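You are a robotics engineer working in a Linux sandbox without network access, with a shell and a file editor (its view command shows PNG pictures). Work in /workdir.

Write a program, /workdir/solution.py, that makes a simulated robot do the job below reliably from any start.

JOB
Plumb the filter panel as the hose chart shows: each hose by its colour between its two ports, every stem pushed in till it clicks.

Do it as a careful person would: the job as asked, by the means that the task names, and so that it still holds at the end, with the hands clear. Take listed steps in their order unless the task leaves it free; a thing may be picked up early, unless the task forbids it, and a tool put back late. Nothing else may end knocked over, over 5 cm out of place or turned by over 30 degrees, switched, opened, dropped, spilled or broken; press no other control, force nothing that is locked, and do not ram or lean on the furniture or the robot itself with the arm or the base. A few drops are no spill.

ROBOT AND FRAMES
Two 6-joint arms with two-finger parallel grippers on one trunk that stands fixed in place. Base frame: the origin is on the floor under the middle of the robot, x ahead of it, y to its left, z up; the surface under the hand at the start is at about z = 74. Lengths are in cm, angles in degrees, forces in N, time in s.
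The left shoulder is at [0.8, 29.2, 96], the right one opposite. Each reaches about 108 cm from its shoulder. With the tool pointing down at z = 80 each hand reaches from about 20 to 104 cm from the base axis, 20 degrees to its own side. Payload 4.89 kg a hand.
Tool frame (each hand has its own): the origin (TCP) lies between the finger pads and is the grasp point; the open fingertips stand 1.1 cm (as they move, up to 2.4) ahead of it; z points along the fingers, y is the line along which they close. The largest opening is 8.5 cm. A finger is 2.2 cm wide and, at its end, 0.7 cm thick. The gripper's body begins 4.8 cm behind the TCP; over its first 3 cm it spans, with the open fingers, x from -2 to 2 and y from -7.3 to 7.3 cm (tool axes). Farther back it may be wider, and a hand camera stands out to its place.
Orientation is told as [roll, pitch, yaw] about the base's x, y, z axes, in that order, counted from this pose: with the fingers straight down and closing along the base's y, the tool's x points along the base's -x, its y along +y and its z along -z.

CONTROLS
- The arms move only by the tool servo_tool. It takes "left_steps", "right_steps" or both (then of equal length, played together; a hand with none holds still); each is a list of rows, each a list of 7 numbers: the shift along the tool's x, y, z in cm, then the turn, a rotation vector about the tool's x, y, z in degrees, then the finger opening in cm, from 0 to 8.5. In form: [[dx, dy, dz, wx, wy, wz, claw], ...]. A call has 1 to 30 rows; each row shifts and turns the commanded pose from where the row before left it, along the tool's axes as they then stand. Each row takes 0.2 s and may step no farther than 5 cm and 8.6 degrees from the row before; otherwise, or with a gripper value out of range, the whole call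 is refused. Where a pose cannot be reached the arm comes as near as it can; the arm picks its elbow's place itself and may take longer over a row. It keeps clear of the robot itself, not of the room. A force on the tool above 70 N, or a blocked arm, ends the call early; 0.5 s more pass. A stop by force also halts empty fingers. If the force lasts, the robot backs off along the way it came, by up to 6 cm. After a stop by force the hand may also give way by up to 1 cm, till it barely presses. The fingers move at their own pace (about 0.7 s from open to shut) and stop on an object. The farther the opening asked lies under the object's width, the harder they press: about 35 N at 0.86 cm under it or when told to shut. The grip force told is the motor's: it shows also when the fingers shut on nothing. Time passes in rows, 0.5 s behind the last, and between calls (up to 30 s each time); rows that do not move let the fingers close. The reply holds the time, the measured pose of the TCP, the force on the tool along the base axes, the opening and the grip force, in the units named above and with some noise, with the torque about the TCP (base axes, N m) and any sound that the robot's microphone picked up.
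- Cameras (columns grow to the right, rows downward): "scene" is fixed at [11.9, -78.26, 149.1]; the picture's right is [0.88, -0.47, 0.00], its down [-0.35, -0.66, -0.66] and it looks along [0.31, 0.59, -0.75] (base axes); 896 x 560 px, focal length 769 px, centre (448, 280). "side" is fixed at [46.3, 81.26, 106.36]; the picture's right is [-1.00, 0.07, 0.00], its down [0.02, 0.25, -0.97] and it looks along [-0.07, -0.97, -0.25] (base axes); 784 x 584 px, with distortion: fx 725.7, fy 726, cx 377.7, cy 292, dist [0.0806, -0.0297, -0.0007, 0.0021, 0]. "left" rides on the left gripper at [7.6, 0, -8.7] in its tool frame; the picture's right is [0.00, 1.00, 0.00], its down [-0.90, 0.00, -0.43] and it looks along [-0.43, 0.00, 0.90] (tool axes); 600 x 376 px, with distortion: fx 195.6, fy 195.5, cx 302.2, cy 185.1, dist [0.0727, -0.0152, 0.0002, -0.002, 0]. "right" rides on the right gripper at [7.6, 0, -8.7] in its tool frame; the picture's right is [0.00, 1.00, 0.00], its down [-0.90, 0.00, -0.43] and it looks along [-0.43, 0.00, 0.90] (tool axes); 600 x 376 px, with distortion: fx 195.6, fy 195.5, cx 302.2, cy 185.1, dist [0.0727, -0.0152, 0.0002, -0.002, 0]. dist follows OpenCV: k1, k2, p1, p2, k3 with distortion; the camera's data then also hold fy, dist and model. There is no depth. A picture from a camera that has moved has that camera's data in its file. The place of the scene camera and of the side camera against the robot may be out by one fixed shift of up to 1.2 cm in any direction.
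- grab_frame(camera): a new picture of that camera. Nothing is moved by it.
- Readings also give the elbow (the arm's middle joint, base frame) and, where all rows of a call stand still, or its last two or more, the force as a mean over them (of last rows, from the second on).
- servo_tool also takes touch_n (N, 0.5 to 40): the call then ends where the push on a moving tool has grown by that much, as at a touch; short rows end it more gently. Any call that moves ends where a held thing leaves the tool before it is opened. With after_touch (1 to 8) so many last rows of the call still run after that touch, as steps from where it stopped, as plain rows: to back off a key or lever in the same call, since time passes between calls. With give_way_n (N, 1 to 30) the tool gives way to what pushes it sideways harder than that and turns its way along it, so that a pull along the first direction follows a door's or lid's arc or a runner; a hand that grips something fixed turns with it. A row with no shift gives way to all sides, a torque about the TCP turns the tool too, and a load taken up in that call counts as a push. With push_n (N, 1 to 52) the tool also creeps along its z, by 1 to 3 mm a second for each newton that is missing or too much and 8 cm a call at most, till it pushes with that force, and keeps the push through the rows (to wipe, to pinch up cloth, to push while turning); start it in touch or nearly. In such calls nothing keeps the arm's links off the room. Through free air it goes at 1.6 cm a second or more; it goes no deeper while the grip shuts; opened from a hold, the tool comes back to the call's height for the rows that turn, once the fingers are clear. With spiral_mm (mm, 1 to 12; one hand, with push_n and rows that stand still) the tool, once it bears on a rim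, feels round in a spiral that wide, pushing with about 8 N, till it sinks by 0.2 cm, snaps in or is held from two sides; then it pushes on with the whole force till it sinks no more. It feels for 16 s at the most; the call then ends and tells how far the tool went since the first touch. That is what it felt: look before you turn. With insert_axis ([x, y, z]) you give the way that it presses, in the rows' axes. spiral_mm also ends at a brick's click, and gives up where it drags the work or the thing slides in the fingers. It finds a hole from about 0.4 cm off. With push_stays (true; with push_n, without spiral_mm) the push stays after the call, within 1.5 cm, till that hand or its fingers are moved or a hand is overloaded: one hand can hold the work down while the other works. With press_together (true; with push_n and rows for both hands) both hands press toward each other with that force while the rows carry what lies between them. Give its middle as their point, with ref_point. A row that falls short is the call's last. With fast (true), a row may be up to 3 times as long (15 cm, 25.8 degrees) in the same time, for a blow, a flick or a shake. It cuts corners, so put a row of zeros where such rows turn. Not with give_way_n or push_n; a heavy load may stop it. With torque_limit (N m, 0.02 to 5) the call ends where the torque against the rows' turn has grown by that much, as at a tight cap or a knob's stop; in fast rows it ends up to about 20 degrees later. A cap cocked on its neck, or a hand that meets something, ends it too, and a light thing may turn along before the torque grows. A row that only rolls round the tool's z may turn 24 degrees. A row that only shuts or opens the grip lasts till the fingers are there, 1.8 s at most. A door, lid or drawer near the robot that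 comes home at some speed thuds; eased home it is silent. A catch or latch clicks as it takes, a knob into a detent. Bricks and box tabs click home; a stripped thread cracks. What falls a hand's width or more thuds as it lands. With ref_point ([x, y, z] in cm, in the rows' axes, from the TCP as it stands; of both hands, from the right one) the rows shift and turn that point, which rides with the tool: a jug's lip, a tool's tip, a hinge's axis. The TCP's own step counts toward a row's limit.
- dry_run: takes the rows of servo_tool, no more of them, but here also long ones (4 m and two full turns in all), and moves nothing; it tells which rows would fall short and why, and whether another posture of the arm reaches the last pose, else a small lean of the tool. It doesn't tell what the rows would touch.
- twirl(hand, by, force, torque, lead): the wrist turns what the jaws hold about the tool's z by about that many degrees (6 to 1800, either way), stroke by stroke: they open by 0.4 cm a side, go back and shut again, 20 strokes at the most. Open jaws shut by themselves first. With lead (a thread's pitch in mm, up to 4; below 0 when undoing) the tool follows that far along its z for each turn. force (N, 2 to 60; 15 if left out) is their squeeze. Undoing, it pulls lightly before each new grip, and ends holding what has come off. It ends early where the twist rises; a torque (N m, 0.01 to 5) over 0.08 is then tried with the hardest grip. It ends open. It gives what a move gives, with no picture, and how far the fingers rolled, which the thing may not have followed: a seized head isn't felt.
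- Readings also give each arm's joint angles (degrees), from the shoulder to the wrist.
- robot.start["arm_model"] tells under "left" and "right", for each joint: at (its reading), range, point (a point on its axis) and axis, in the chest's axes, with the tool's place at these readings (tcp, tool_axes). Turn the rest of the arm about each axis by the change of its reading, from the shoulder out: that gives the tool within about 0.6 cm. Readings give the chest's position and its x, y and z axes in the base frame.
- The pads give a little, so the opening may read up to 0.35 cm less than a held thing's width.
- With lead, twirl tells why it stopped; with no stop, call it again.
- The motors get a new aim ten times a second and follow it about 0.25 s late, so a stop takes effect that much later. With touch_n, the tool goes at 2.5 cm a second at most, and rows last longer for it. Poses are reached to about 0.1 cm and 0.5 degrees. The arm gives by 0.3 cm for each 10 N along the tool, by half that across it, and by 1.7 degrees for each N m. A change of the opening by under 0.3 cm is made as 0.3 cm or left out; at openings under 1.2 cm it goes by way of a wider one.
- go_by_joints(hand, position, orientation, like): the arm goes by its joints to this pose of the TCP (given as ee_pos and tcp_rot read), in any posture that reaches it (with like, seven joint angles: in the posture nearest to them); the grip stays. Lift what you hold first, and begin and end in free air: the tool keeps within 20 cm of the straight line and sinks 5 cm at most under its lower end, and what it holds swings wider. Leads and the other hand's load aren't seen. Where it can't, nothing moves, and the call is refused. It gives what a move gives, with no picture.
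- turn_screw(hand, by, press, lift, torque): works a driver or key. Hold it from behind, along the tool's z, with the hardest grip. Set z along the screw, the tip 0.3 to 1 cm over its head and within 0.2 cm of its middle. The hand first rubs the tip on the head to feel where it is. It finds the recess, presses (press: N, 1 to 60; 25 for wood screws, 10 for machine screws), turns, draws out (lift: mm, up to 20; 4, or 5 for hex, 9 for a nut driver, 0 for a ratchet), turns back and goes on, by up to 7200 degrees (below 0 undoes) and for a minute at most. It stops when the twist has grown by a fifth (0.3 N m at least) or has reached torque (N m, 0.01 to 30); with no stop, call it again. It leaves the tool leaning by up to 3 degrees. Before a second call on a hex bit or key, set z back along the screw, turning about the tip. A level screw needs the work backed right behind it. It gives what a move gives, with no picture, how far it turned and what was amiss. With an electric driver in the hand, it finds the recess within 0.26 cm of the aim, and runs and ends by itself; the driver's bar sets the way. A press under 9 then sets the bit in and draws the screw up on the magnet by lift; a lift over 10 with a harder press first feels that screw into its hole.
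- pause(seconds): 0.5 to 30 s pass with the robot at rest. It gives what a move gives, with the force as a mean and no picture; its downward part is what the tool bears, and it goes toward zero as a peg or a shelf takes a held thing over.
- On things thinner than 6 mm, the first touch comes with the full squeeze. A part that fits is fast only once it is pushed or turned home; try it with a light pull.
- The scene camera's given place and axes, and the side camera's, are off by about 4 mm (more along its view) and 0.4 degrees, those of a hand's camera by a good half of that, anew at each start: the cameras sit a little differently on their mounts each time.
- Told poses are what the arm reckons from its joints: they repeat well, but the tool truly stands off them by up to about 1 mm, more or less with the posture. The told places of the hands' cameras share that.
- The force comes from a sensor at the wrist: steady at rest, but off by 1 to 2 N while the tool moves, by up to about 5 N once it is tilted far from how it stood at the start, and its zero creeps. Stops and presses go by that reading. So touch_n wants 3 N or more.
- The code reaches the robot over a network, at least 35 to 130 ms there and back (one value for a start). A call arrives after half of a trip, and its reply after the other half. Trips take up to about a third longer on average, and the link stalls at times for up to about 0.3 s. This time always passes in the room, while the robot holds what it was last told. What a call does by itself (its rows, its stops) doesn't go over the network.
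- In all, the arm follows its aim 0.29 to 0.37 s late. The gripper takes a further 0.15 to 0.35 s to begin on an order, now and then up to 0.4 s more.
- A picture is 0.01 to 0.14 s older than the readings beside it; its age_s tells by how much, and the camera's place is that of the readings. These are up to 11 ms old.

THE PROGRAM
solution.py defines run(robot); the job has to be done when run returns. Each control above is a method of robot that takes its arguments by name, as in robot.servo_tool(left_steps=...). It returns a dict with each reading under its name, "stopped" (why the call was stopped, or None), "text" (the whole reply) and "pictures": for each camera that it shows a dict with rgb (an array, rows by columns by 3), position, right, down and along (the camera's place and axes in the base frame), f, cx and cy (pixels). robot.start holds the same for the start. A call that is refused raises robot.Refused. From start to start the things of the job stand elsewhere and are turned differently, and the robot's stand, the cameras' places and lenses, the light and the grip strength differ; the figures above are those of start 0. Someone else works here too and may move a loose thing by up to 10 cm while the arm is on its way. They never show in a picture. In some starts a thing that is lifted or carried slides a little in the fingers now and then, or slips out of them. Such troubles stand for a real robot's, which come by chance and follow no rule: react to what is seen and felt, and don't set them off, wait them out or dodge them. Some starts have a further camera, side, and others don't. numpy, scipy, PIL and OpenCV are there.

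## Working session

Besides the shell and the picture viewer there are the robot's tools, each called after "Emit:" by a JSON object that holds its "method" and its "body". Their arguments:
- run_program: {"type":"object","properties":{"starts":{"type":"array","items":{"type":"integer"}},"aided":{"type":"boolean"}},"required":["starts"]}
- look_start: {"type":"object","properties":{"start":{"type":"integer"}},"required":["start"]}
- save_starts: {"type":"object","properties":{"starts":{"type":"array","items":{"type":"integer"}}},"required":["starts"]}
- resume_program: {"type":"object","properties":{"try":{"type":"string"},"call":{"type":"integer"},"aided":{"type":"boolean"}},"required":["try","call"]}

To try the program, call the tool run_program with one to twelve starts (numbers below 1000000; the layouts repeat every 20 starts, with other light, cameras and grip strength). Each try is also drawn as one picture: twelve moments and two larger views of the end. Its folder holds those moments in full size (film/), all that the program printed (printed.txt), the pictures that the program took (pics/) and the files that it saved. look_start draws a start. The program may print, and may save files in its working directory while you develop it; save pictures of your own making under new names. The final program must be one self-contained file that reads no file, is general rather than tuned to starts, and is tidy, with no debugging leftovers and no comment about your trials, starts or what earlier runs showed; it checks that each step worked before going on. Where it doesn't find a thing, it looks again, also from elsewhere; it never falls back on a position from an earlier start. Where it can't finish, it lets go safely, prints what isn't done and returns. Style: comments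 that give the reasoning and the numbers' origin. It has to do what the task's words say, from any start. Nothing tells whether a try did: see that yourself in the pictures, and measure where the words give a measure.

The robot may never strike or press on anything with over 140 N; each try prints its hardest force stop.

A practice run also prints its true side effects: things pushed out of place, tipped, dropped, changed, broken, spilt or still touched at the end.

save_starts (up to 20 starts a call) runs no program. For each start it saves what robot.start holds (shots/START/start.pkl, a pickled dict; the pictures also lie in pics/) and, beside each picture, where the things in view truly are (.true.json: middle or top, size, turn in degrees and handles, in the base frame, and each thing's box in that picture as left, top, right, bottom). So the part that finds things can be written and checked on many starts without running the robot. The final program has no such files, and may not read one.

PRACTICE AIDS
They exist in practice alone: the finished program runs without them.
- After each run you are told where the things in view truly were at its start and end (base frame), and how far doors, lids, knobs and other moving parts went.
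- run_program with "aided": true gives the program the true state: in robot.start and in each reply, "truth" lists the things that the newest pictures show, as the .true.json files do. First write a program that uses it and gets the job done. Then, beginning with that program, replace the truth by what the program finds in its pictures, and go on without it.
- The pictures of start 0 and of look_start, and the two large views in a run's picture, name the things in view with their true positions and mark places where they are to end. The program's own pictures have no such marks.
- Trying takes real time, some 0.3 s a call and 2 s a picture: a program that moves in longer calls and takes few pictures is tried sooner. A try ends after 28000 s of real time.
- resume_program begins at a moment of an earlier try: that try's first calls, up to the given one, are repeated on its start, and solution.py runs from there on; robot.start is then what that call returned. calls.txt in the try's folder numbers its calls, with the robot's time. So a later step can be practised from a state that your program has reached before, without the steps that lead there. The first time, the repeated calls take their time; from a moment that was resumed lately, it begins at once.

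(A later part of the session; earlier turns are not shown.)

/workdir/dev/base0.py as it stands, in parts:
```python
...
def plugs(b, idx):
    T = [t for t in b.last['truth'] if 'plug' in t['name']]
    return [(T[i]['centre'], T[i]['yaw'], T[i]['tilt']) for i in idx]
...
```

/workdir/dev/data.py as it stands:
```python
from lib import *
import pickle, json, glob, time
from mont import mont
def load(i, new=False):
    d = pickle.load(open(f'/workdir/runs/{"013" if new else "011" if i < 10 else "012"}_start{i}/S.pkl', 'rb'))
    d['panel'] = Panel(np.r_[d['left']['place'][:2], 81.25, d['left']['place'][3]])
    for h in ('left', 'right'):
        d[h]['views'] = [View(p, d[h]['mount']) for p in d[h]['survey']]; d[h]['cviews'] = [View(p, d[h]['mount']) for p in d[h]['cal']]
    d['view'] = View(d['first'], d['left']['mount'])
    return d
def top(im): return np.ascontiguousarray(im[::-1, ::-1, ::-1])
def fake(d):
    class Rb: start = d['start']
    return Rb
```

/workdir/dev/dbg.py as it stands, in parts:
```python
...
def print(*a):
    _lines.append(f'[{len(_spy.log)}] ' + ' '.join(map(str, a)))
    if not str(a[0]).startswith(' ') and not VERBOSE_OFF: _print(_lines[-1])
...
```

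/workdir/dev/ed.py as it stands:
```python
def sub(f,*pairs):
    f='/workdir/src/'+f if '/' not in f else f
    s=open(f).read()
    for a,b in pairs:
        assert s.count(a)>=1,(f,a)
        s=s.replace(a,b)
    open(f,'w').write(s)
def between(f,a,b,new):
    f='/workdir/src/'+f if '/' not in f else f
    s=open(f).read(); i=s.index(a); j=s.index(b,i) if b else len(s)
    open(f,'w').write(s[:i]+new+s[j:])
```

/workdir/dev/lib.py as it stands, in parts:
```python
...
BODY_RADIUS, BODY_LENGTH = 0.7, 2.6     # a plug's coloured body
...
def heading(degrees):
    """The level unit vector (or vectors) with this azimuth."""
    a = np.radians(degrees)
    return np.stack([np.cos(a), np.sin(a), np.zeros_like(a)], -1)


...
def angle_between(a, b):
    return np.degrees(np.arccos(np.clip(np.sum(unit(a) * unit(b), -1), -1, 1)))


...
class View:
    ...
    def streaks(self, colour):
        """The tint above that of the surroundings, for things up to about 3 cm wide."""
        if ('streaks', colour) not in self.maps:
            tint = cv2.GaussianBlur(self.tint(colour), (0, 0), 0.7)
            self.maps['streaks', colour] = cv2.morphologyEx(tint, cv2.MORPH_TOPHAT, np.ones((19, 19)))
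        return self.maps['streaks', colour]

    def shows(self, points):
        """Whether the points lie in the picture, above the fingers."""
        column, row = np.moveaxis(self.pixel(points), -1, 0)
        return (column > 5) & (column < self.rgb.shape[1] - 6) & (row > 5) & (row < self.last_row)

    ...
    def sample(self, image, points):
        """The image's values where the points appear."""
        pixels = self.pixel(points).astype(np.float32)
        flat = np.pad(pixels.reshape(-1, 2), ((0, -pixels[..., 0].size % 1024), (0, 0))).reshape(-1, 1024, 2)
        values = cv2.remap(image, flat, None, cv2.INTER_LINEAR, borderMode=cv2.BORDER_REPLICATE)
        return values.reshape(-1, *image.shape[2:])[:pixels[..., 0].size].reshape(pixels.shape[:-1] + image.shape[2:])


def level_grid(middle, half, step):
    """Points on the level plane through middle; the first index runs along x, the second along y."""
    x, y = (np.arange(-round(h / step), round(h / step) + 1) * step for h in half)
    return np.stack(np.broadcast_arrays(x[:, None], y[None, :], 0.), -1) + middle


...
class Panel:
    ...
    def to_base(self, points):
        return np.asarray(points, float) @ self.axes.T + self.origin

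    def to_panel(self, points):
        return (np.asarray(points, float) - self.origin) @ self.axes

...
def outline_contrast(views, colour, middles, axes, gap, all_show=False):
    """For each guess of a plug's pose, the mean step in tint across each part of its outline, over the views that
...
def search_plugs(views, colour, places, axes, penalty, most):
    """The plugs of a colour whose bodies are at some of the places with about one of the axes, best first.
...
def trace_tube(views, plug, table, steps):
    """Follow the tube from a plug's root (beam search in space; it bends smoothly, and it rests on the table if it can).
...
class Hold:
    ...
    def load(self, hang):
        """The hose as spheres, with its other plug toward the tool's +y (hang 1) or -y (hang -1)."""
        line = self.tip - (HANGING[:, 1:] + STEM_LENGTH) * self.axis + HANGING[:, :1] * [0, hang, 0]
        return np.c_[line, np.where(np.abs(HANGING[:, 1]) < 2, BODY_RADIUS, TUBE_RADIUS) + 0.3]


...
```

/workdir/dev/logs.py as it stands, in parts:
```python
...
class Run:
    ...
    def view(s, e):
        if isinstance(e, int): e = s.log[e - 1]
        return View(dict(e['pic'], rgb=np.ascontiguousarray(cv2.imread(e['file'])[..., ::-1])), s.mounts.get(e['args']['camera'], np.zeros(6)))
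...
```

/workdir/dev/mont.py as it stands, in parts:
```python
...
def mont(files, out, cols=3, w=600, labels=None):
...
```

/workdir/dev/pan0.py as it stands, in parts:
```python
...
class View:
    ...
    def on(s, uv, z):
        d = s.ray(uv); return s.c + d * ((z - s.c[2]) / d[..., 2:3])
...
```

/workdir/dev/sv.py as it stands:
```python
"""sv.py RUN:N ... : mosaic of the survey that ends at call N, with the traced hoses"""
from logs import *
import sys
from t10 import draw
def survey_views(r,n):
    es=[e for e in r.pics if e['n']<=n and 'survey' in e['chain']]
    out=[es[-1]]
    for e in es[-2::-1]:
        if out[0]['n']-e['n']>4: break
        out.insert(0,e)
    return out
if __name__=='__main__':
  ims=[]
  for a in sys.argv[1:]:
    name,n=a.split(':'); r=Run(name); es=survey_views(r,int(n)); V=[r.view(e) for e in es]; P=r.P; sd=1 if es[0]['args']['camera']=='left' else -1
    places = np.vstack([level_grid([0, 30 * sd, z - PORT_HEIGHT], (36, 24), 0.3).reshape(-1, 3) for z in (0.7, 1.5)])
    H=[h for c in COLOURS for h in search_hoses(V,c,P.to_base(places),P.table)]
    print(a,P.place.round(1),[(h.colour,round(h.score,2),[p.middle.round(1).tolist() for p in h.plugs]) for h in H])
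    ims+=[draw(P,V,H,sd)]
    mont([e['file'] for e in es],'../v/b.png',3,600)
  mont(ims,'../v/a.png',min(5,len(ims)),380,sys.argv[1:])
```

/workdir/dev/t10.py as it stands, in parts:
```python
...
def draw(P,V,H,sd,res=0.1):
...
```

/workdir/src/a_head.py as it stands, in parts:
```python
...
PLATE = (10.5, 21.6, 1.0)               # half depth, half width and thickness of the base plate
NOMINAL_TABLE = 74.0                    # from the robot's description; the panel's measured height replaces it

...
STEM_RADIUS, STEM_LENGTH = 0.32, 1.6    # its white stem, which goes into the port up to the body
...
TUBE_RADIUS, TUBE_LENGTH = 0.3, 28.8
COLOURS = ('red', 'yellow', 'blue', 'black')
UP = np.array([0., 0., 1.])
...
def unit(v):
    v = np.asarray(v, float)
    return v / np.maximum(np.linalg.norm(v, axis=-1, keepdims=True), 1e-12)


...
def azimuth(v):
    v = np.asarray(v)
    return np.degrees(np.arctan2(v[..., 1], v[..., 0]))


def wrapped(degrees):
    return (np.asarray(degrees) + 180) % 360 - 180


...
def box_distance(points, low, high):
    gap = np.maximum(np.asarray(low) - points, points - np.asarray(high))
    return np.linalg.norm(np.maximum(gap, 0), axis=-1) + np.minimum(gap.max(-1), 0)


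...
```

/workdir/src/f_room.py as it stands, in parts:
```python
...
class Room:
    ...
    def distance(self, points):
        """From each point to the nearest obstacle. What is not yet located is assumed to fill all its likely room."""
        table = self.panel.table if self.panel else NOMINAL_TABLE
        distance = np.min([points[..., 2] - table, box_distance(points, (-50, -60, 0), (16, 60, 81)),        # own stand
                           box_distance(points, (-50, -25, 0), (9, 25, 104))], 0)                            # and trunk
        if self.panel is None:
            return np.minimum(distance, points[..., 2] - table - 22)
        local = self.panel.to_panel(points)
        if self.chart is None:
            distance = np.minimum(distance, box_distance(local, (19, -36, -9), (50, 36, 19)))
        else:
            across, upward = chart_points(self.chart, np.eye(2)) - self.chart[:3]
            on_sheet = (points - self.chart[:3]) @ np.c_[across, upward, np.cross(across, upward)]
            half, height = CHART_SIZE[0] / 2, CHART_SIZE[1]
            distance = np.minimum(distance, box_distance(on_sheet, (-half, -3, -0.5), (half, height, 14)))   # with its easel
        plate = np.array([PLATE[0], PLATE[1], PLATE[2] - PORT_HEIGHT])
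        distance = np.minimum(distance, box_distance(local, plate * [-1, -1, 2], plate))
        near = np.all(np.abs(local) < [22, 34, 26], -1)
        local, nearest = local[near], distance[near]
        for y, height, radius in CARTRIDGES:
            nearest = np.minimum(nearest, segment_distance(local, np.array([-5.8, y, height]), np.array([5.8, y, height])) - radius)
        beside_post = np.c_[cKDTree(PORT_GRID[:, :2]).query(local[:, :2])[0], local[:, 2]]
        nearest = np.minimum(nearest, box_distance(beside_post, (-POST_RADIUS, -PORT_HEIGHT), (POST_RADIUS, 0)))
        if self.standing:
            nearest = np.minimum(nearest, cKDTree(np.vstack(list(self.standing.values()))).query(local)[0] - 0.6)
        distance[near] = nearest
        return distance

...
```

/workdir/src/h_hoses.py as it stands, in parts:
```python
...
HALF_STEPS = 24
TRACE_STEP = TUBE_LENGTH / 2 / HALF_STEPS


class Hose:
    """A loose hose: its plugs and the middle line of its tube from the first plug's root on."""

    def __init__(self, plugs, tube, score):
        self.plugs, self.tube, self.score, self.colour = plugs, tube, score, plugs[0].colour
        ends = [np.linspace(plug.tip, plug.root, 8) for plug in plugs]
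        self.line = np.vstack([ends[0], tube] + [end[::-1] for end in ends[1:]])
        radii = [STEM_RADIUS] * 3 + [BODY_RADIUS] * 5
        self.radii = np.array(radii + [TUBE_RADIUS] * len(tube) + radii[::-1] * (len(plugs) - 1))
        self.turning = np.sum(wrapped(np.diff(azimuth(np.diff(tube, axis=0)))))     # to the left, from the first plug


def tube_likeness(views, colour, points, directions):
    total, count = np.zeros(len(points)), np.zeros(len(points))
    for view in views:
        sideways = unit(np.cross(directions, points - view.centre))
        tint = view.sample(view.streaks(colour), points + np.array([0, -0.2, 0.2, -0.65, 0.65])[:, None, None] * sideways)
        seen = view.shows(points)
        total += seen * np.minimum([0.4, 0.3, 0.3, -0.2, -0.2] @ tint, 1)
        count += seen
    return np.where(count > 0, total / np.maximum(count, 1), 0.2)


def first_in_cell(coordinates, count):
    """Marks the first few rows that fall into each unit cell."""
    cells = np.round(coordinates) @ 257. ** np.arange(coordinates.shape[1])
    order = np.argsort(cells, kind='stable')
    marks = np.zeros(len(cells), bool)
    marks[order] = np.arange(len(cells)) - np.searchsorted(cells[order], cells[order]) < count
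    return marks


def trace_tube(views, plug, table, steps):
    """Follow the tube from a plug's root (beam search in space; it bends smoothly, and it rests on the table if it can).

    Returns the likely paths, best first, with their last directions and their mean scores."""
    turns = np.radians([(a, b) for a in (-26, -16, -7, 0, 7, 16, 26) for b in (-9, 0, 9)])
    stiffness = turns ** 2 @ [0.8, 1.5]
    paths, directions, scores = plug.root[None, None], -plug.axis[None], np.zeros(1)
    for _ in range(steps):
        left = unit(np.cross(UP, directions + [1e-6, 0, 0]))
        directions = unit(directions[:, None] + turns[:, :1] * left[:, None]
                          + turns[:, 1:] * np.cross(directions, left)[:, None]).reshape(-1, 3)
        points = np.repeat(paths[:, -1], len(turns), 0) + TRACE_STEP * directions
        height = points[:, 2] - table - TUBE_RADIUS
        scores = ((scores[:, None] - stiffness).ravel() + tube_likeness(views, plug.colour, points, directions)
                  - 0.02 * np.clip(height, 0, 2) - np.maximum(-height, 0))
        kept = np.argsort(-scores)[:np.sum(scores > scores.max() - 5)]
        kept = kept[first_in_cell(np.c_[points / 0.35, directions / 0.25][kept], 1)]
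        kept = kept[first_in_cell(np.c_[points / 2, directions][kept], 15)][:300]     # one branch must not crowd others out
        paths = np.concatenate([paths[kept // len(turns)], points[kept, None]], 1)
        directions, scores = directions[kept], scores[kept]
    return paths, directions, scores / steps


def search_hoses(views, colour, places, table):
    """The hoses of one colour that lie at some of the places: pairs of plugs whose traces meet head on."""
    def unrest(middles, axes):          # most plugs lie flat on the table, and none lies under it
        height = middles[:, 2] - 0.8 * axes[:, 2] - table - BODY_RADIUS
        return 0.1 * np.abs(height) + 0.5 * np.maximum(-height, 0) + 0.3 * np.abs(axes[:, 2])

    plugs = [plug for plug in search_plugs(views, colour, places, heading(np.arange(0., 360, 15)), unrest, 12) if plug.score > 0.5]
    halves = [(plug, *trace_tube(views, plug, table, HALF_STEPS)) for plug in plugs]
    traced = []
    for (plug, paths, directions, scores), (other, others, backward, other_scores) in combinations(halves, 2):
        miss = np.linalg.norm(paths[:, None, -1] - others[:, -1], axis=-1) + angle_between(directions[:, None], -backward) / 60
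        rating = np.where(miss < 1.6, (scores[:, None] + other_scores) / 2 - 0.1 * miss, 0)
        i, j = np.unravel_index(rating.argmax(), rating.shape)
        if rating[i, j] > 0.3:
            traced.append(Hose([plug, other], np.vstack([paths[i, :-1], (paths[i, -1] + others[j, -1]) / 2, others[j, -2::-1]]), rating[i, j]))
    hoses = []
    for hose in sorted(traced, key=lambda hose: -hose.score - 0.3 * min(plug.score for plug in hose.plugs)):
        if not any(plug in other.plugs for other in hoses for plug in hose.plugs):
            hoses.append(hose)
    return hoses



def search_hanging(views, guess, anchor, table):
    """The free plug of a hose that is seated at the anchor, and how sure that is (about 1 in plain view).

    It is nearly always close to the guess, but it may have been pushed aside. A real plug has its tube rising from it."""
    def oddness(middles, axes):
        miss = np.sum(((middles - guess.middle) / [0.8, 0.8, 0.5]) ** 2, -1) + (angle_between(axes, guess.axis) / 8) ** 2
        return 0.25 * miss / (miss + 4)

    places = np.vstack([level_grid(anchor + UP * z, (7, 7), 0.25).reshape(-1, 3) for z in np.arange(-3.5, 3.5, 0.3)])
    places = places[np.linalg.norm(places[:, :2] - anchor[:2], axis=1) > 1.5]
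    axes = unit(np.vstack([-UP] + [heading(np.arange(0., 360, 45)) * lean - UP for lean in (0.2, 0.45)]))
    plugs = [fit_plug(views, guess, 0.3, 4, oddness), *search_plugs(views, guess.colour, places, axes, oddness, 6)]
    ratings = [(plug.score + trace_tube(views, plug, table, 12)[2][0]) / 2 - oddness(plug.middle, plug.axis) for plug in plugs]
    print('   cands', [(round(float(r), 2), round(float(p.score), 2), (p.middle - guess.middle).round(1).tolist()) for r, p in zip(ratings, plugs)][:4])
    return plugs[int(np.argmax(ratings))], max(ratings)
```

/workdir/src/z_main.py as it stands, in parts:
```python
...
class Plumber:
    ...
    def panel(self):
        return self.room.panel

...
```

View /workdir/v/a.png

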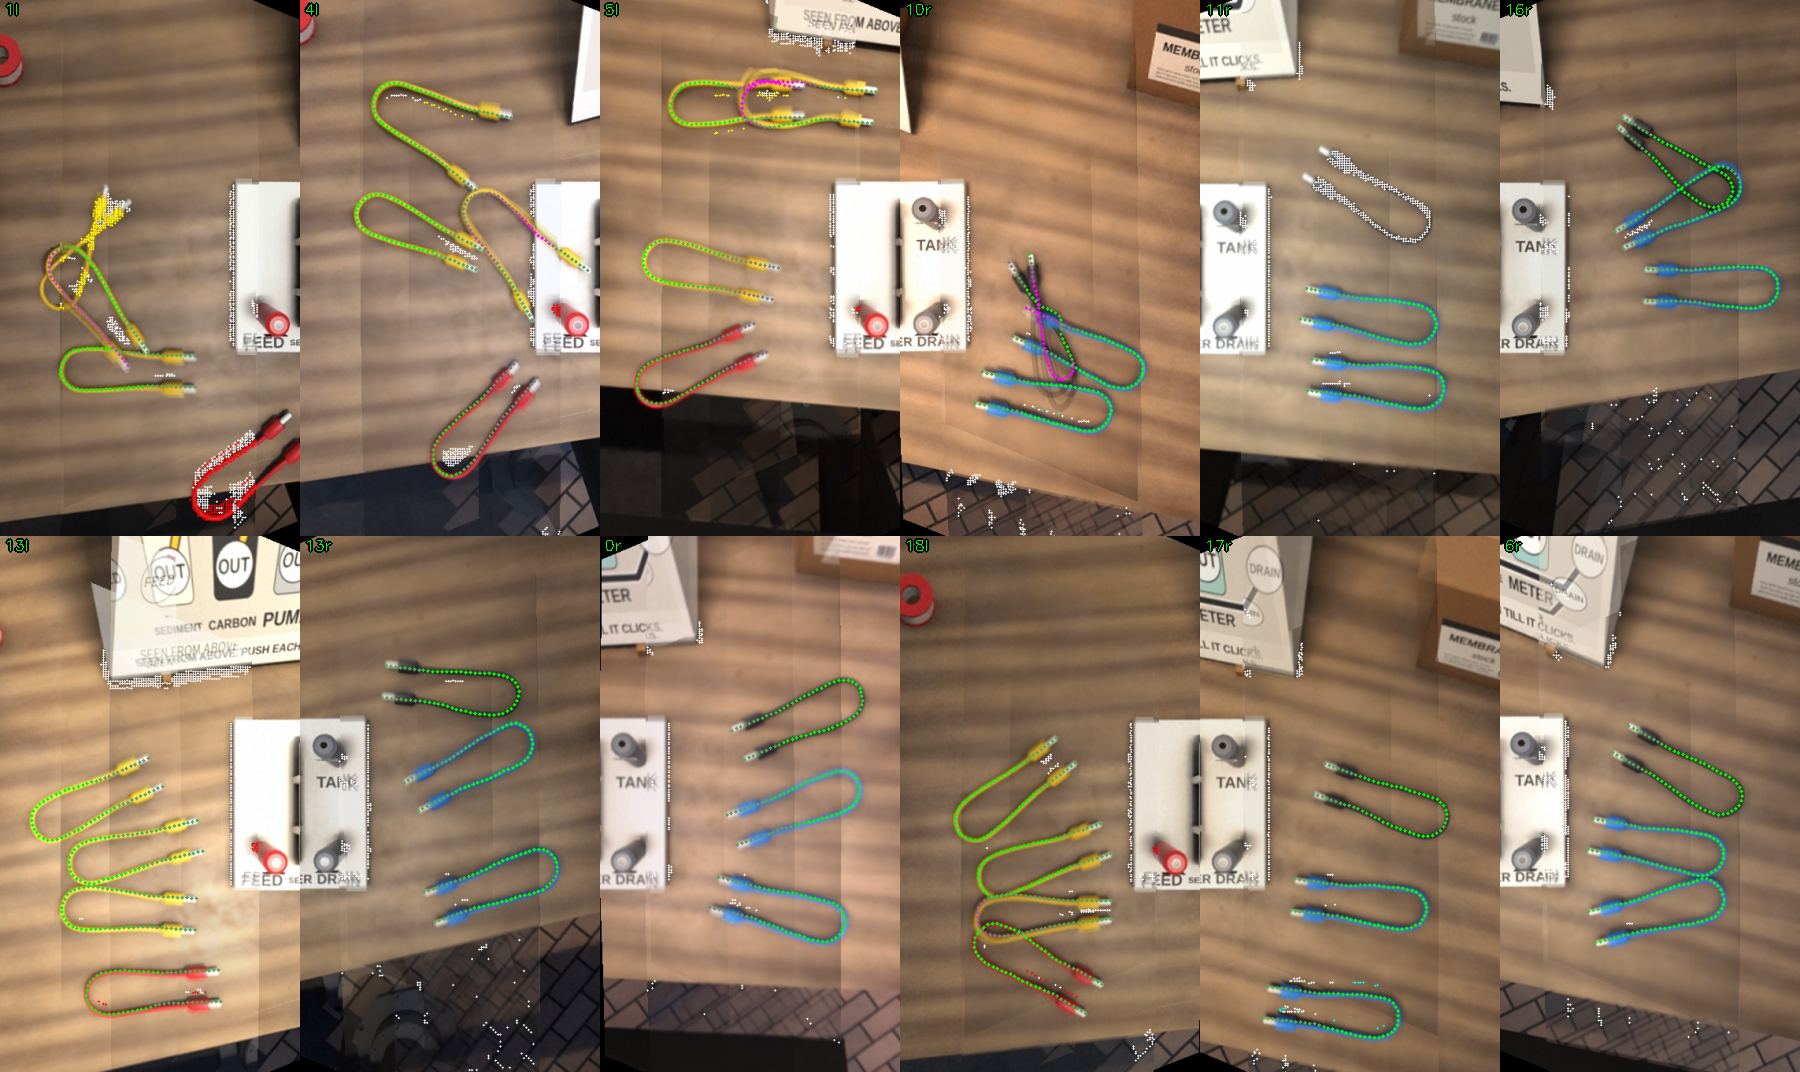

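```bash
cd /workdir/dev; cat > t38.py <<'E'
from t10 import *
from sv import survey_views, Run
def unrest(table):
    def f(middles, axes):
        height = middles[:, 2] - 0.8 * axes[:, 2] - table - BODY_RADIUS
        return 0.1 * np.abs(height) + 0.5 * np.maximum(-height, 0) + 0.3 * np.abs(axes[:, 2])
    return f
def test(V,P,sd,c):
    g=P.to_base(np.concatenate([level_grid([0,sd*30,z-7.25],(36,24),0.3).reshape(-1,3) for z in (0.7,1.5)]))
    for p in search_plugs(V,c,g,heading(np.arange(0.,360,15)),unrest(P.table),12):
        paths,dirs,sc=trace_tube(V,p,P.table,24)
        print('  ',c,P.to_panel(p.middle).round(1)+[0,0,7.25],p.axis.round(1),round(p.score,2),outline_contrast(V,c,p.middle[None],p.axis[None],0.32)[0].round(2),'trace',sc[0].round(2),P.to_panel(paths[0,-1]).round(1))
for i,h,c in ((1,'left','yellow'),(11,'right','black'),(10,'right','black'),(3,'right','black'),(3,'left','black'),(5,'right','black')):
    d=load(i); print(i); test(d[h]['views'][1:],d['panel'],1 if h=='left' else -1,c)
r=Run('032_start5'); print('5'); test([r.view(e) for e in survey_views(r,46)],r.P,1,'yellow')
E
python3 t38.py
```

```text
1
   yellow [-11.2   28.3    0.75] [-0.2 -1.   0. ] 1.07 [1.1  0.87 1.02 1.13 1.29] trace 0.82 [-4.4 42.2 -6.1]
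   yellow [-15.1   28.3    0.85] [-0.2 -1.   0. ] 1.07 [1.09 0.86 0.98 1.1  1.38] trace 0.83 [-12.8  43.3  -6.7]
   yellow [-8.9  33.5   0.75] [-0.9 -0.5 -0. ] 1.06 [1.1  0.78 0.92 1.56 0.93] trace 0.81 [ 5.6 38.7 -6.1]
   yellow [ 7.1  36.    0.75] [ 0.6 -0.8 -0. ] 0.91 [0.88 0.75 0.41 1.27 1.06] trace 0.79 [-6.5 35.2 -6.9]
   yellow [-10.8   36.     1.25] [-0.9 -0.5 -0. ] 0.9 [0.92 0.74 0.88 1.09 0.75] trace 0.82 [ 0.1 43.8 -0.8]
   yellow [ 8.3  38.    0.95] [ 0.9 -0.4 -0. ] 0.87 [0.82 0.68 0.55 1.19 1.34] trace 0.78 [-4.6 44.7 -6.3]
   yellow [-1.1  44.7   0.75] [-1.   0.3 -0. ] 0.49 [0.79 0.37 0.69 0.26 0.81] trace 0.78 [-6.  35.5 -6.8]
   yellow [-4.7  42.3   0.75] [0.7 0.7 0. ] 0.42 [0.43 0.3  0.94 0.32 0.91] trace 0.82 [-10.8  28.2  -6.5]
   yellow [-4.5  41.9   0.75] [-0.8  0.6 -0. ] 0.35 [0.38 0.3  0.89 0.09 0.43] trace 0.77 [-2.8 43.4 -6.8]
   yellow [-13.5   43.2    0.75] [0.7 0.7 0. ] 0.32 [ 0.45  0.27  0.85 -0.01  0.39] trace 0.81 [-14.2  28.1  -4.5]
11
   black [ 13.9  -30.     0.75] [0.4 0.9 0. ] 0.89 [0.9  0.73 0.56 1.11 0.88] trace 0.63 [  4.4 -41.7  -6.8]
   black [ 34.3  -18.4    0.75] [ 0.6 -0.8 -0. ] 0.63 [0. 0. 0. 0. 0.] trace 0.94 [ 22.8 -18.7   1.9]
   black [ -4.4  -12.4    0.75] [ 1.   0.1 -0. ] 0.62 [ 0.79  0.61  0.39 -0.04  0.68] trace 0.51 [ -3.9 -19.7  -0.7]
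   black [  7.5  -12.3    0.75] [ 1.   0.3 -0. ] 0.61 [0. 0. 0. 0. 0.] trace 0.93 [ -0.9 -16.2   1.2]
   black [ -5.1  -18.4    0.75] [ 1.  -0.3  0. ] 0.5 [ 0.61  0.5   0.67 -0.05  0.66] trace 0.26 [-13.   -5.2  -6.8]
   black [  1.9  -12.5    0.75] [ 1.   0.3 -0. ] 0.37 [0.92 0.4  1.35 0.3  0.15] trace 0.89 [ -2.4 -17.1   3.9]
   black [  5.1  -18.     0.75] [-1.   0.3  0. ] 0.36 [0.48 0.63 0.12 0.16 0.85] trace 0.28 [  8.2 -31.8  -6.9]
   black [ 23.9  -15.3    0.75] [0.4 0.9 0. ] 0.34 [0.54 0.75 0.38 0.5  0.13] trace 0.68 [ 15.4 -21.2   3.2]
   black [ -2.   -12.5    0.75] [-1.   0.1 -0. ] 0.3 [0.9  0.38 1.34 0.34 0.06] trace 0.91 [  2.4 -17.4   4.3]
10
   black [ -1.1  -28.     0.85] [0.7 0.7 0.1] 0.84 [0.78 0.82 0.4  1.08 1.22] trace 0.68 [-14.3 -33.6  -3.9]
   black [-24.9  -16.3    1.05] [ 0.8 -0.5  0.3] 0.7 [0.72 0.76 0.39 0.58 1.02] trace 0.22 [-31.6  -1.9  -6.8]
   black [ -0.3  -30.2    0.85] [ 0.6 -0.8  0.1] 0.52 [ 0.56  0.93  0.3  -0.01  0.61] trace 0.39 [ -8.3 -38.3  -6.9]
   black [ 18.3  -15.2    0.85] [-0.9 -0.4  0. ] 0.48 [1.07 0.35 0.88 0.11 0.57] trace 0.24 [ 34.3 -15.5  -6.7]
   black [ -5.   -18.5    0.75] [ 0.5 -0.9  0. ] 0.4 [ 0.43  0.57  0.55 -0.07  0.8 ] trace 0.7 [ -2.2 -17.1   3.6]
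3
   black [  6.2  -34.8    0.75] [0.1 1.  0. ] 0.9 [0.87 0.67 0.56 1.23 1.3 ] trace 0.78 [  3.2 -49.7  -6.9]
   black [  1.2  -34.8    0.95] [ 0.1  1.  -0.1] 0.74 [1.04 0.44 0.64 1.29 1.25] trace 0.73 [  0.4 -44.8   1. ]
   black [  4.3  -12.3    0.75] [-1.   0.2  0. ] 0.68 [0. 0. 0. 0. 0.] trace 0.4 [  4.8 -19.9   2.5]
   black [-23.   -14.6    0.75] [ 1.  -0.2 -0. ] 0.56 [ 0.46  1.31  0.68 -0.01  1.09] trace 0.42 [-18.4 -19.9  -0.4]
   black [ 20.7  -14.6    0.75] [-0.5  0.9  0. ] 0.49 [0.19 0.83 0.06 1.12 2.06] trace 0.14 [ 21.2 -30.7  -6.8]
   black [ -5.1  -18.3    0.75] [ 0.9 -0.3  0. ] 0.48 [ 0.58  0.58  0.73 -0.12  0.49] trace 0.55 [ -5.8 -17.1   3.9]
   black [-22.3  -19.4    0.95] [ 0.7 -0.7 -0. ] 0.47 [0.48 0.68 0.32 0.16 0.8 ] trace 0.35 [-26.5 -19.   -5.6]
   black [  5.2  -17.8    0.75] [-1.   0.3 -0. ] 0.43 [0.41 0.63 0.14 0.45 0.82] trace 0.34 [  2.3 -21.6  -6.4]
   black [ -2.   -12.3    0.75] [-1.   0.1 -0. ] 0.31 [0. 0. 0. 0. 0.] trace 0.88 [  2.5 -17.6   4.8]
3
   black [-5.2  13.9   0.75] [0.9 0.5 0. ] 0.57 [0.74 0.51 0.41 0.25 0.64] trace 0.21 [-19.2   5.4  -6.9]
   black [ 8.1  12.9   0.75] [ 1.  -0.2 -0. ] 0.5 [0.58 0.42 1.2  0.   0.88] trace 0.91 [-1.7 17.   2.8]
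   black [24.5  18.7   0.85] [-0.4 -0.9  0. ] 0.44 [0.81 0.41 1.75 0.5  0.21] trace 0.56 [20.  23.3  0.1]
   black [-2.   14.1   0.75] [-1.   0.1  0. ] 0.41 [0.78 0.46 1.27 0.16 0.27] trace 0.87 [ 2.6 17.7  4.5]
   black [ 2.1  14.1   0.75] [1.  0.2 0. ] 0.4 [0.84 0.5  1.24 0.19 0.24] trace 0.89 [-4.3 17.3  3.3]
   black [ 4.2  14.1   0.75] [-1.   0.1  0. ] 0.37 [0.73 0.48 0.81 0.23 0.24] trace 0.26 [12.1  1.4 -6.7]
   black [-20.8   18.7    0.85] [ 0.8 -0.7 -0. ] 0.36 [0.36 0.73 0.13 0.02 0.89] trace 0.18 [-26.3  25.1  -3. ]
5
   black [ 10.9  -31.4    0.75] [-0.1  1.   0. ] 0.96 [1.04 0.75 0.8  1.05 1.17] trace 0.77 [  9.6 -46.5  -6.9]
   black [  6.9  -31.6    0.75] [-0.1  1.   0. ] 0.94 [0.98 0.73 0.7  1.09 1.21] trace 0.74 [  9.7 -46.5  -6.9]
   black [-20.   -15.9    1.25] [ 0.7 -0.4  0.5] 0.66 [0.76 0.6  0.23 0.65 1.93] trace 0.11 [-34.2 -11.2  -6.7]
   black [ -5.2  -18.4    0.75] [ 0.9 -0.3  0. ] 0.52 [ 0.62  0.63  0.7  -0.11  0.6 ] trace 0.44 [ -5.8 -17.4   4.4]
   black [-24.1  -17.6    0.75] [-0.7  0.7 -0. ] 0.41 [0.41 0.53 0.34 0.26 0.5 ] trace 0.28 [-14.  -21.1   3.9]
   black [  5.3  -18.2    0.75] [-0.3 -1.   0. ] 0.39 [0.42 0.51 0.34 0.09 0.72] trace 0.68 [  2.4 -17.3   3.8]
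   black [ -5.2  -13.4    0.75] [ 0.9 -0.4  0. ] 0.3 [0. 0. 0. 0. 0.] trace 0.47 [ -4.2 -19.5  -2.5]
5
   yellow [22.4  18.1   0.75] [-0. -1.  0.] 1.09 [1.11 0.9  0.89 1.27 1.  ] trace 0.75 [19.7 26.3  1.8]
   yellow [18.4  18.6   0.75] [-0. -1.  0.] 1.05 [1.05 0.89 0.9  1.19 1.11] trace 0.68 [18.5 34.7 -6.9]
   yellow [-3.5  31.3   0.85] [-0.1 -1.   0. ] 1.01 [1.02 0.8  0.93 1.09 1.05] trace 0.79 [ 1.6 45.4 -6.9]
   yellow [ 0.3  30.4   0.75] [-0.1 -1.   0. ] 1.01 [1.03 0.82 0.95 1.12 1.02] trace 0.8 [ 1.4 45.5 -6.9]
   yellow [19.   27.2   0.75] [ 0.1 -1.   0. ] 0.76 [0.6  0.69 0.5  1.45 1.05] trace 0.74 [20.8 42.1 -6.7]
   yellow [23.3  27.3   0.85] [-0.2 -1.   0. ] 0.65 [0.46 0.48 0.62 1.32 1.45] trace 0.71 [18.5 35.3  4.3]
   yellow [19.1  32.7   0.75] [0.3 1.  0. ] 0.57 [0.69 0.53 0.58 0.12 0.72] trace 0.65 [17.2 18.8 -2.9]
   yellow [22.9  24.7   0.75] [-0.1  1.  -0. ] 0.47 [0.42 0.15 0.87 1.35 1.34] trace 0.84 [17.9 19.6  4.7]
   yellow [18.9  24.6   0.75] [-0.  1. -0.] 0.44 [0.36 0.07 0.89 1.52 1.43] trace 0.77 [15.6 20.3  4.9]
   yellow [23.5  30.    0.75] [ 0.2  1.  -0. ] 0.36 [0.66 0.25 0.72 0.15 0.76] trace 0.74 [19.7 20.1  0. ]
   yellow [23.8  29.6   0.75] [ 0.4 -0.9 -0. ] 0.34 [0.58 0.17 0.6  0.39 0.65] trace 0.74 [18.6 41.2 -6.8]
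```

```bash
cd /workdir && python3 - <<'E'
import sys; sys.path.insert(0,'dev')
from ed import *
between('h_hoses.py','class Hose:','def first_in_cell','''class Hose:
    """A loose hose: its plugs and the middle line of its tube from the first plug's root on. With one plug only, it is
    the half that could be followed from there."""

    def __init__(self, plugs, tube, score):
        self.plugs, self.tube, self.score, self.colour = plugs, tube, score, plugs[0].colour
        ends = [np.linspace(plug.tip, plug.root, 8) for plug in plugs]
        self.line = np.vstack([ends[0], tube] + [end[::-1] for end in ends[1:]])
        radii = [STEM_RADIUS] * 3 + [BODY_RADIUS] * 5
        self.radii = np.array(radii + [TUBE_RADIUS] * len(tube) + radii[::-1] * (len(plugs) - 1))
        self.turning = np.sum(wrapped(np.diff(azimuth(np.diff(tube, axis=0)))))     # to the left, from the first plug
        self.mouth = np.mean([plug.tip for plug in plugs], 0)                       # the U's open end
        self.forward = unit((self.mouth - self.line[BEND]) * [1, 1, 0])

    def burden(self, hoses):
        """For each point of the line, how likely it is that a hose lies across it. Heights are known to about 0.4 cm."""
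        likely = np.zeros(len(self.line))
        for hose in hoses:
            offsets = hose.line - self.line[:, None]
            crossing = np.linalg.norm(offsets[..., :2], axis=-1) < self.radii[:, None] + hose.radii - 0.17
            if hose is self:
                crossing = np.triu(crossing, 15) | np.tril(crossing, -15)
            likely = np.maximum(likely, np.max(crossing * np.clip(0.6 + offsets[..., 2], 0, 1), 1))
        return likely


def tube_likeness(views, colour, points, directions):
    """Up to 1 where a tube runs through the points in these directions. One view alone cannot vouch for that."""
    total, count = np.zeros(len(points)), np.zeros(len(points))
    for view in views:
        sideways = unit(np.cross(directions, points - view.centre))
        tint = view.sample(view.streaks(colour), points + np.array([0, -0.2, 0.2, -0.65, 0.65])[:, None, None] * sideways)
        seen = view.shows(points)
        total += seen * np.minimum([0.4, 0.3, 0.3, -0.2, -0.2] @ tint, 1)
        count += seen
    return (total + 0.2 * np.maximum(2 - count, 0)) / np.maximum(count, 2)


''')
sub('h_hoses.py',
("TRACE_STEP = TUBE_LENGTH / 2 / HALF_STEPS\n","TRACE_STEP = TUBE_LENGTH / 2 / HALF_STEPS\nBEND = 8 + HALF_STEPS                   # the number of the point in the middle of a hose's line\n"),
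("def trace_tube(views, plug, table, steps):","def trace_tube(views, plug, table, ceiling, steps):"),
("and it rests on the table if it can).\n","and it rests on the table if it can,\n    and at any rate under the ceiling).\n"),
("- np.maximum(-height, 0))\n        kept","- np.maximum(-height, 0) - 0.2 * np.maximum(points[:, 2] - ceiling, 0))\n        kept"),
("trace_tube(views, plug, table, HALF_STEPS)","trace_tube(views, plug, table, places[:, 2].max() + 3, HALF_STEPS)"),
("trace_tube(views, plug, table, 12)","trace_tube(views, plug, table, np.inf, 12)"),
('''            hoses.append(hose)
    return hoses
''','''            hoses.append(hose)
    for plug, paths, _, scores in halves:
        if plug.score > 0.7 and scores[0] > 0.5 and all(np.linalg.norm(hose.line - plug.body, axis=1).min() > 0.6 for hose in hoses):
            hoses.append(Hose([plug], paths[0], scores[0]))
    return hoses
'''),
('''pairs of plugs whose traces meet head on."""''','''pairs of plugs whose traces meet head on,
    and then the clear plugs that are left over."""'''),
("def search_hanging(views, guess, anchor, table):","def search_hanging(views, guess, anchor, seated, table):"),
('''A real plug has its tube rising from it."""''','''A real plug has its tube rising from it.
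    seated are the mouths of the ports that have a plug, which must not be mistaken for it."""'''),
("        return 0.25 * miss / (miss + 4)\n","        return 0.25 * miss / (miss + 4) + (ports.query(middles[..., :2])[0] < 1.1)\n"),
("    places = np.vstack([level_grid(anchor + UP","    ports = cKDTree(seated[:, :2])\n    places = np.vstack([level_grid(anchor + UP"),
("places[np.linalg.norm(places[:, :2] - anchor[:2], axis=1) > 1.5]","places[ports.query(places[:, :2])[0] > 1.3]"))
sub('f_room.py',("        plate = np.array([PLATE[0]","        distance = np.minimum(distance, box_distance(points - self.panel.origin, *STOCK_CORNER))\n        plate = np.array([PLATE[0]"))
sub('a_head.py',("NOMINAL_TABLE =","STOCK_CORNER = (24, -70, -9), (60, -33, 4.5)    # room for the carton behind, from the panel's origin along the base's axes\nNOMINAL_TABLE ="))
E
./build.sh src/z_main.py dev/dbg.py; cd dev; cat > t36.py <<'E'
from t10 import *
from multiprocessing import Pool
def places(P,sd):
    g=np.concatenate([level_grid([0,sd*30,z-7.25],(36,24),0.3).reshape(-1,3) for z in (0.7,1.5)])
    return P.to_base(g[(np.abs(g[:,0])>9)|(np.abs(g[:,1])>19.5)])
def one(a):
    i,h=a; d=load(i); P=d['panel']; sd=1 if h=='left' else -1
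    V=d[h]['views'][1:]; t=time.time()
    H=[x for c in COLOURS for x in search_hoses(V,c,places(P,sd),P.table)]
    pickle.dump(H,open(f'/tmp/s{i}{h}.pkl','wb'))
    return f'{i}{h[0]} {time.time()-t:.0f}s '+' '.join(f'{x.colour[:3]}{len(x.plugs)}:{x.score:.1f}'+(f'({x.burden(H).max():.1f})' if x.burden(H).max()>0 else '') for x in H)
if __name__=='__main__':
  with Pool(2) as p: print('\n'.join(p.map(one,[(i,h) for i in range(20) for h in ('left','right')])))
E
time python3 t36.py
```

```text
1385 solution.py
0l 4s red2:0.8 yel2:0.8 yel2:0.7 yel2:0.7
0r 4s blu2:0.9 blu2:0.8 bla2:0.6
1l 5s red1:0.9 yel2:0.8(1.0) yel1:0.8(1.0) yel1:0.8(1.0) yel1:0.8(1.0) yel1:0.8(0.8)
1r 4s blu2:0.9 blu2:0.8 bla2:0.6
2l 5s red2:0.9 yel2:0.8 yel2:0.7 yel2:0.6
2r 3s blu2:0.9 blu2:0.8 bla2:0.6
3l 5s red2:0.9 yel2:0.8 yel2:0.7 yel2:0.7
3r 3s blu2:1.0 blu2:0.8 bla2:0.6
4l 6s red2:0.9 yel2:0.9 yel2:0.8(1.0) yel1:0.9(0.2)
4r 4s blu2:0.9(0.9) blu2:0.9(0.3) bla2:0.6
5l 5s red2:0.8 yel2:0.7(0.6) yel2:0.7 yel2:0.7(1.0)
5r 4s blu2:0.9 blu2:0.9 bla2:0.6
6l 5s red2:0.7 yel2:0.8 yel2:0.7 yel2:0.6
6r 3s blu2:0.9(0.6) blu2:0.9(0.7) bla2:0.7
7l 5s red2:0.8(0.3) yel2:0.7(0.9) yel2:0.6 yel2:0.6
7r 4s blu2:0.9 blu2:0.9 bla2:0.8
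8l 6s red2:0.9 yel2:0.7 yel2:0.7 yel2:0.7
8r 4s blu2:0.9 blu2:0.9 bla2:0.8
9l 4s red2:0.8 yel2:0.6 yel2:0.6 yel2:0.5
9r 3s blu2:0.9 blu2:0.9 bla2:0.6
10l 5s red2:0.8 yel2:0.7 yel2:0.7 yel2:0.6(1.0) bla2:0.4(1.0)
10r 3s blu2:0.9 blu2:0.8(1.0) bla1:0.7(1.0)
11l 5s red2:0.9 yel2:0.8 yel2:0.8 yel2:0.6
11r 3s blu2:0.9 blu2:0.9 bla2:0.6
12l 5s red2:0.9 yel2:0.7 yel2:0.7(0.8) yel1:0.7 yel1:0.7(1.0)
12r 3s blu2:0.8 blu2:0.8 bla2:0.9
13l 5s red2:0.9 yel2:0.8(0.4) yel2:0.8(0.8) yel2:0.7
13r 3s blu2:1.0 blu2:0.9 bla2:0.7
14l 5s red2:0.9 yel2:0.6(0.6) yel2:0.6 yel2:0.6(0.6)
14r 4s blu2:0.9 blu2:0.9 bla2:0.7
15l 4s red2:0.8 yel2:0.7 yel2:0.6 yel2:0.6
15r 3s blu2:0.9 blu2:0.9 bla2:0.6
16l 5s red2:0.9 yel2:0.6 yel2:0.6 yel2:0.6
16r 3s blu2:0.9(1.0) blu2:0.7 bla2:0.7(1.0) bla1:0.7(1.0)
17l 5s red2:0.9 yel2:0.8 yel2:0.7 yel2:0.7
17r 3s blu2:1.0 blu2:0.9 bla2:0.7
18l 4s red2:0.8(1.0) yel2:0.8(0.4) yel2:0.7(1.0) yel2:0.7
18r 4s blu2:0.9(1.0) blu2:0.8 bla2:0.7
19l 4s red2:0.8 yel2:0.7 yel2:0.7 yel2:0.6
19r 3s blu2:0.9 blu2:0.9 bla2:0.7
real	1m22.940s
user	2m39.532s
sys	0m4.194s
```

```bash
cd /workdir/dev; cat > t37.py <<'E'
from t10 import *
ims=[];labs=[]
for a in sys.argv[1:]:
    i,h=int(a[:-1]),'left' if a[-1]=='l' else 'right'
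    d=load(i); P=d['panel']; sd=1 if h=='left' else -1; H=pickle.load(open(f'/tmp/s{i}{h}.pkl','rb'))
    im=draw(P,d[h]['views'][1:],H,sd,0.07)
    for x in H:
        for q in P.to_panel(x.line[x.burden(H)>0.25]): cv2.circle(im,(int((sd*32+19-q[1])/0.07),int((34-q[0])/0.07)),5,(0,0,255),1)
    c=int((34-P.to_panel(np.vstack([x.line for x in H if x.burden(H).max()>0] or [H[0].line]))[:,0].mean())/0.07); c=min(max(c,230),im.shape[0]-230)
    ims.append(im[c-230:c+230]); labs.append(a)
mont(ims,'../v/a.png',4,450,labs)
E
python3 t37.py 1l 4l 10r 12l 16r 6r 13l 14l
```

```text
(no output)
```

View /workdir/v/a.png

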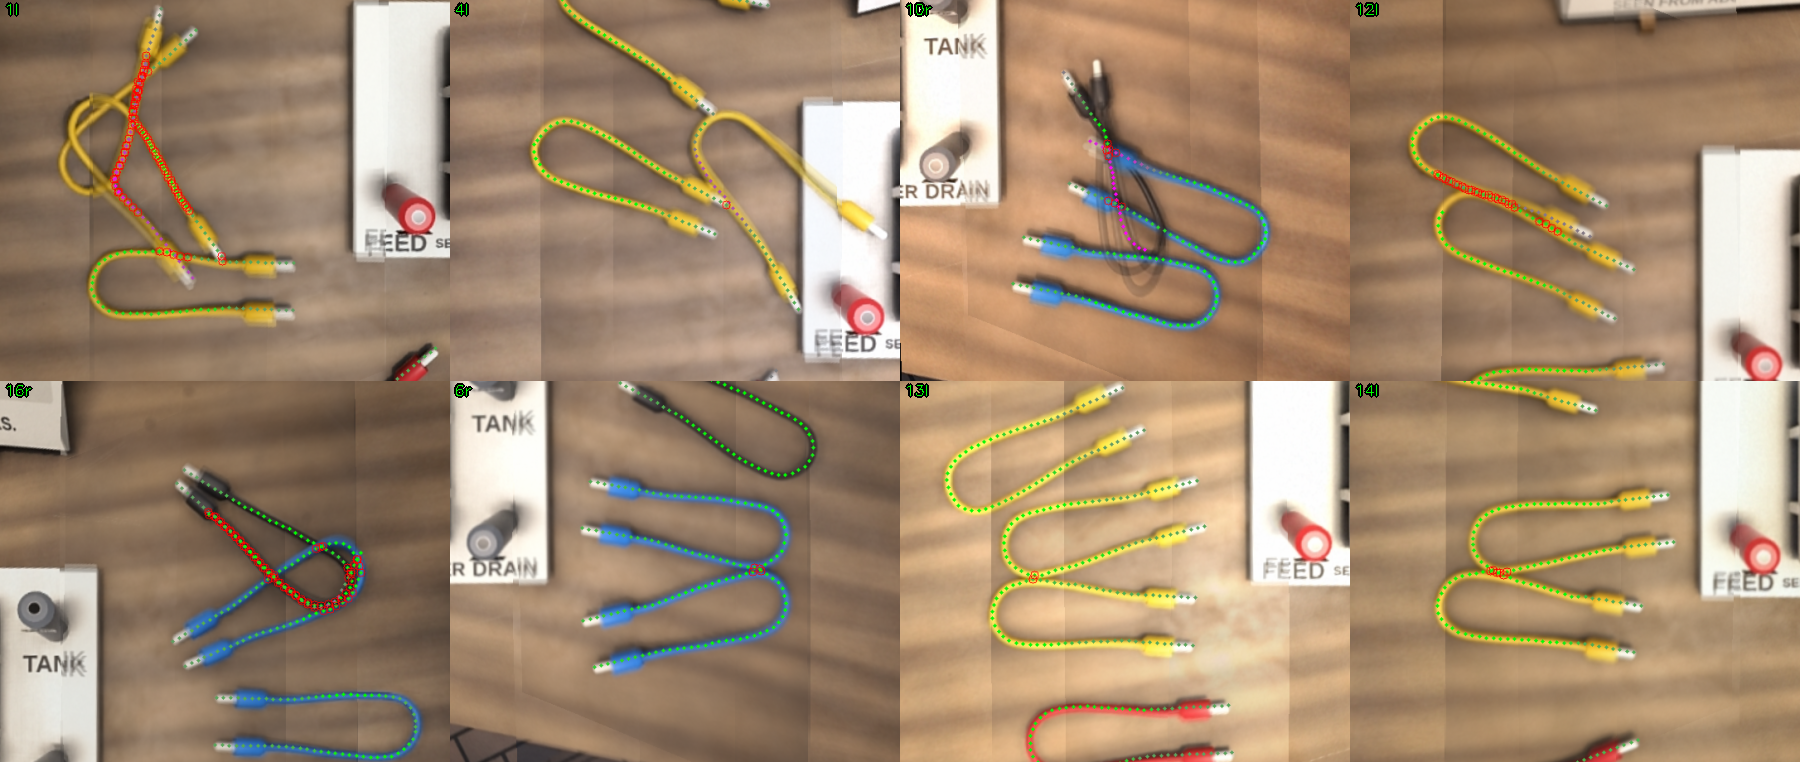

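```bash
cd /workdir/dev; cat > t38.py <<'E'
from t36 import *
def unrest(table):
    def f(middles, axes):
        height = middles[:, 2] - 0.8 * axes[:, 2] - table - BODY_RADIUS
        return 0.1 * np.abs(height) + 0.5 * np.maximum(-height, 0) + 0.3 * np.abs(axes[:, 2])
    return f
def test(V,P,sd,c):
    L=[]
    for p in search_plugs(V,c,places(P,sd),heading(np.arange(0.,360,15)),unrest(P.table),12):
        if p.score<0.42: continue
        paths,dirs,sc=trace_tube(V,p,P.table,P.table+4.5,24)
        print('  ',len(L),c,P.to_panel(p.middle).round(1)+[0,0,7.2],p.axis.round(1),round(p.score,2),'trace',sc[0].round(2),sc[-1].round(2),len(sc),P.to_panel(paths[0,-1]).round(1)+[0,0,7.2], sum(v.shows(p.middle) for v in V)); L.append((paths,dirs,sc))
    for (a,(p,d,s)),(b,(q,e,t)) in combinations(enumerate(L),2):
        miss = np.linalg.norm(p[:, None, -1] - q[:, -1], axis=-1) + angle_between(d[:, None], -e) / 60
        i,j=np.unravel_index(miss.argmin(),miss.shape)
        if miss.min()<3: print('     ',a,b,miss.min().round(2),((s[i]+t[j])/2).round(2))
for i,h,c in ((1,'left','yellow'),(12,'left','yellow'),(10,'right','black'),(16,'right','black')):
    d=load(i); print(i); test(d[h]['views'][1:],d['panel'],1 if h=='left' else -1,c)
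E
python3 t38.py
```

```text
1
   0 yellow [-11.2  28.3   0.7] [-0.2 -1.   0. ] 1.07 trace 0.82 0.75 300 [-4.4 42.2  1.1] 3
   1 yellow [-15.1  28.3   0.8] [-0.2 -1.   0. ] 1.07 trace 0.83 0.71 300 [-12.8  43.3   0.5] 3
   2 yellow [-8.9 33.5  0.7] [-0.9 -0.5 -0. ] 1.06 trace 0.81 0.75 300 [ 5.6 38.7  1.1] 4
   3 yellow [ 7.1 36.   0.7] [ 0.6 -0.8 -0. ] 0.91 trace 0.79 0.71 300 [-6.5 35.2  0.3] 4
   4 yellow [-10.8  36.    1.2] [-0.9 -0.5 -0. ] 0.9 trace 0.78 0.69 300 [ 3.4 39.4  0.7] 4
   5 yellow [ 8.3 38.   0.9] [ 0.9 -0.4 -0. ] 0.87 trace 0.77 0.7 300 [-6.9 39.3  1.1] 3
   6 yellow [-1.1 44.7  0.7] [-1.   0.3 -0. ] 0.49 trace 0.74 0.64 300 [-6.  35.6  0.3] 1
      0 1 0.18 0.82
      3 5 2.36 0.74
      3 6 2.33 0.69
      5 6 2.55 0.7
12
   0 yellow [-7.5 26.6  0.8] [-0. -1.  0.] 0.94 trace 0.72 0.61 300 [-11.   41.4   0.3] 3
   1 yellow [-11.5  26.3   0.8] [-0.1 -1.   0. ] 0.94 trace 0.72 0.62 300 [-10.9  41.4   0.3] 3
   2 yellow [ 7.1 31.2  0.7] [-0.6 -0.8  0. ] 0.93 trace 0.74 0.68 300 [12.2 45.5  0.4] 4
   3 yellow [-2.5 30.5  0.8] [-0.6 -0.8  0. ] 0.9 trace 0.7 0.63 300 [ 5.5 43.2  0.3] 4
   4 yellow [ 1.6 29.   0.7] [-0.5 -0.9  0. ] 0.89 trace 0.74 0.68 300 [ 8.8 43.6  0.4] 4
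   5 yellow [ 4.4 32.6  0.9] [-0.5 -0.8 -0. ] 0.76 trace 0.66 0.63 300 [12.4 45.6  0.3] 4
      0 1 0.26 0.71
      2 5 0.23 0.7
      3 4 1.63 0.68
10
   0 black [ -1.1 -28.    0.8] [0.7 0.7 0.1] 0.84 trace 0.68 0.6 300 [-14.4 -33.7   3.5] 4
   1 black [-24.9 -16.3   1. ] [ 0.8 -0.5  0.3] 0.7 trace 0.21 0.2 300 [-35.1  -3.6   0.3] 1
   2 black [ -0.3 -30.2   0.8] [ 0.6 -0.8  0.1] 0.52 trace 0.39 0.33 300 [ -8.3 -38.3   0.3] 4
   3 black [-25.8 -18.    1.1] [ 0.5 -0.8  0.3] 0.49 trace 0.36 0.33 300 [-25.8 -23.    3.2] 1
   4 black [ 18.3 -15.2   0.8] [-0.9 -0.4  0. ] 0.48 trace 0.21 0.18 300 [ 34.2 -15.6   0.6] 1
16
   0 black [ 17.9 -30.4   0.7] [0.7 0.8 0. ] 0.84 trace 0.66 0.59 300 [  8.5 -42.1   0.3] 4
   1 black [ 10.2 -42.5   0.5] [ 0.8 -0.6 -0.2] 0.7 trace 0.68 0.56 300 [ 15.3 -30.7   0.3] 3
   2 black [ 16.5 -29.5   0.7] [0.8 0.6 0. ] 0.65 trace 0.7 0.62 300 [  8.7 -42.2   0.7] 4
   3 black [ 16.9 -30.1   1.9] [0.7 0.7 0. ] 0.61 trace 0.59 0.52 300 [  8.6 -42.2   0.5] 4
   4 black [ 20.6 -20.    2.2] [-1.  -0.1 -0. ] 0.45 trace 0.26 0.23 300 [ 36.7 -17.9   0.4] 2
      0 2 0.2 0.67
      0 3 0.51 0.59
      2 3 0.22 0.64
```

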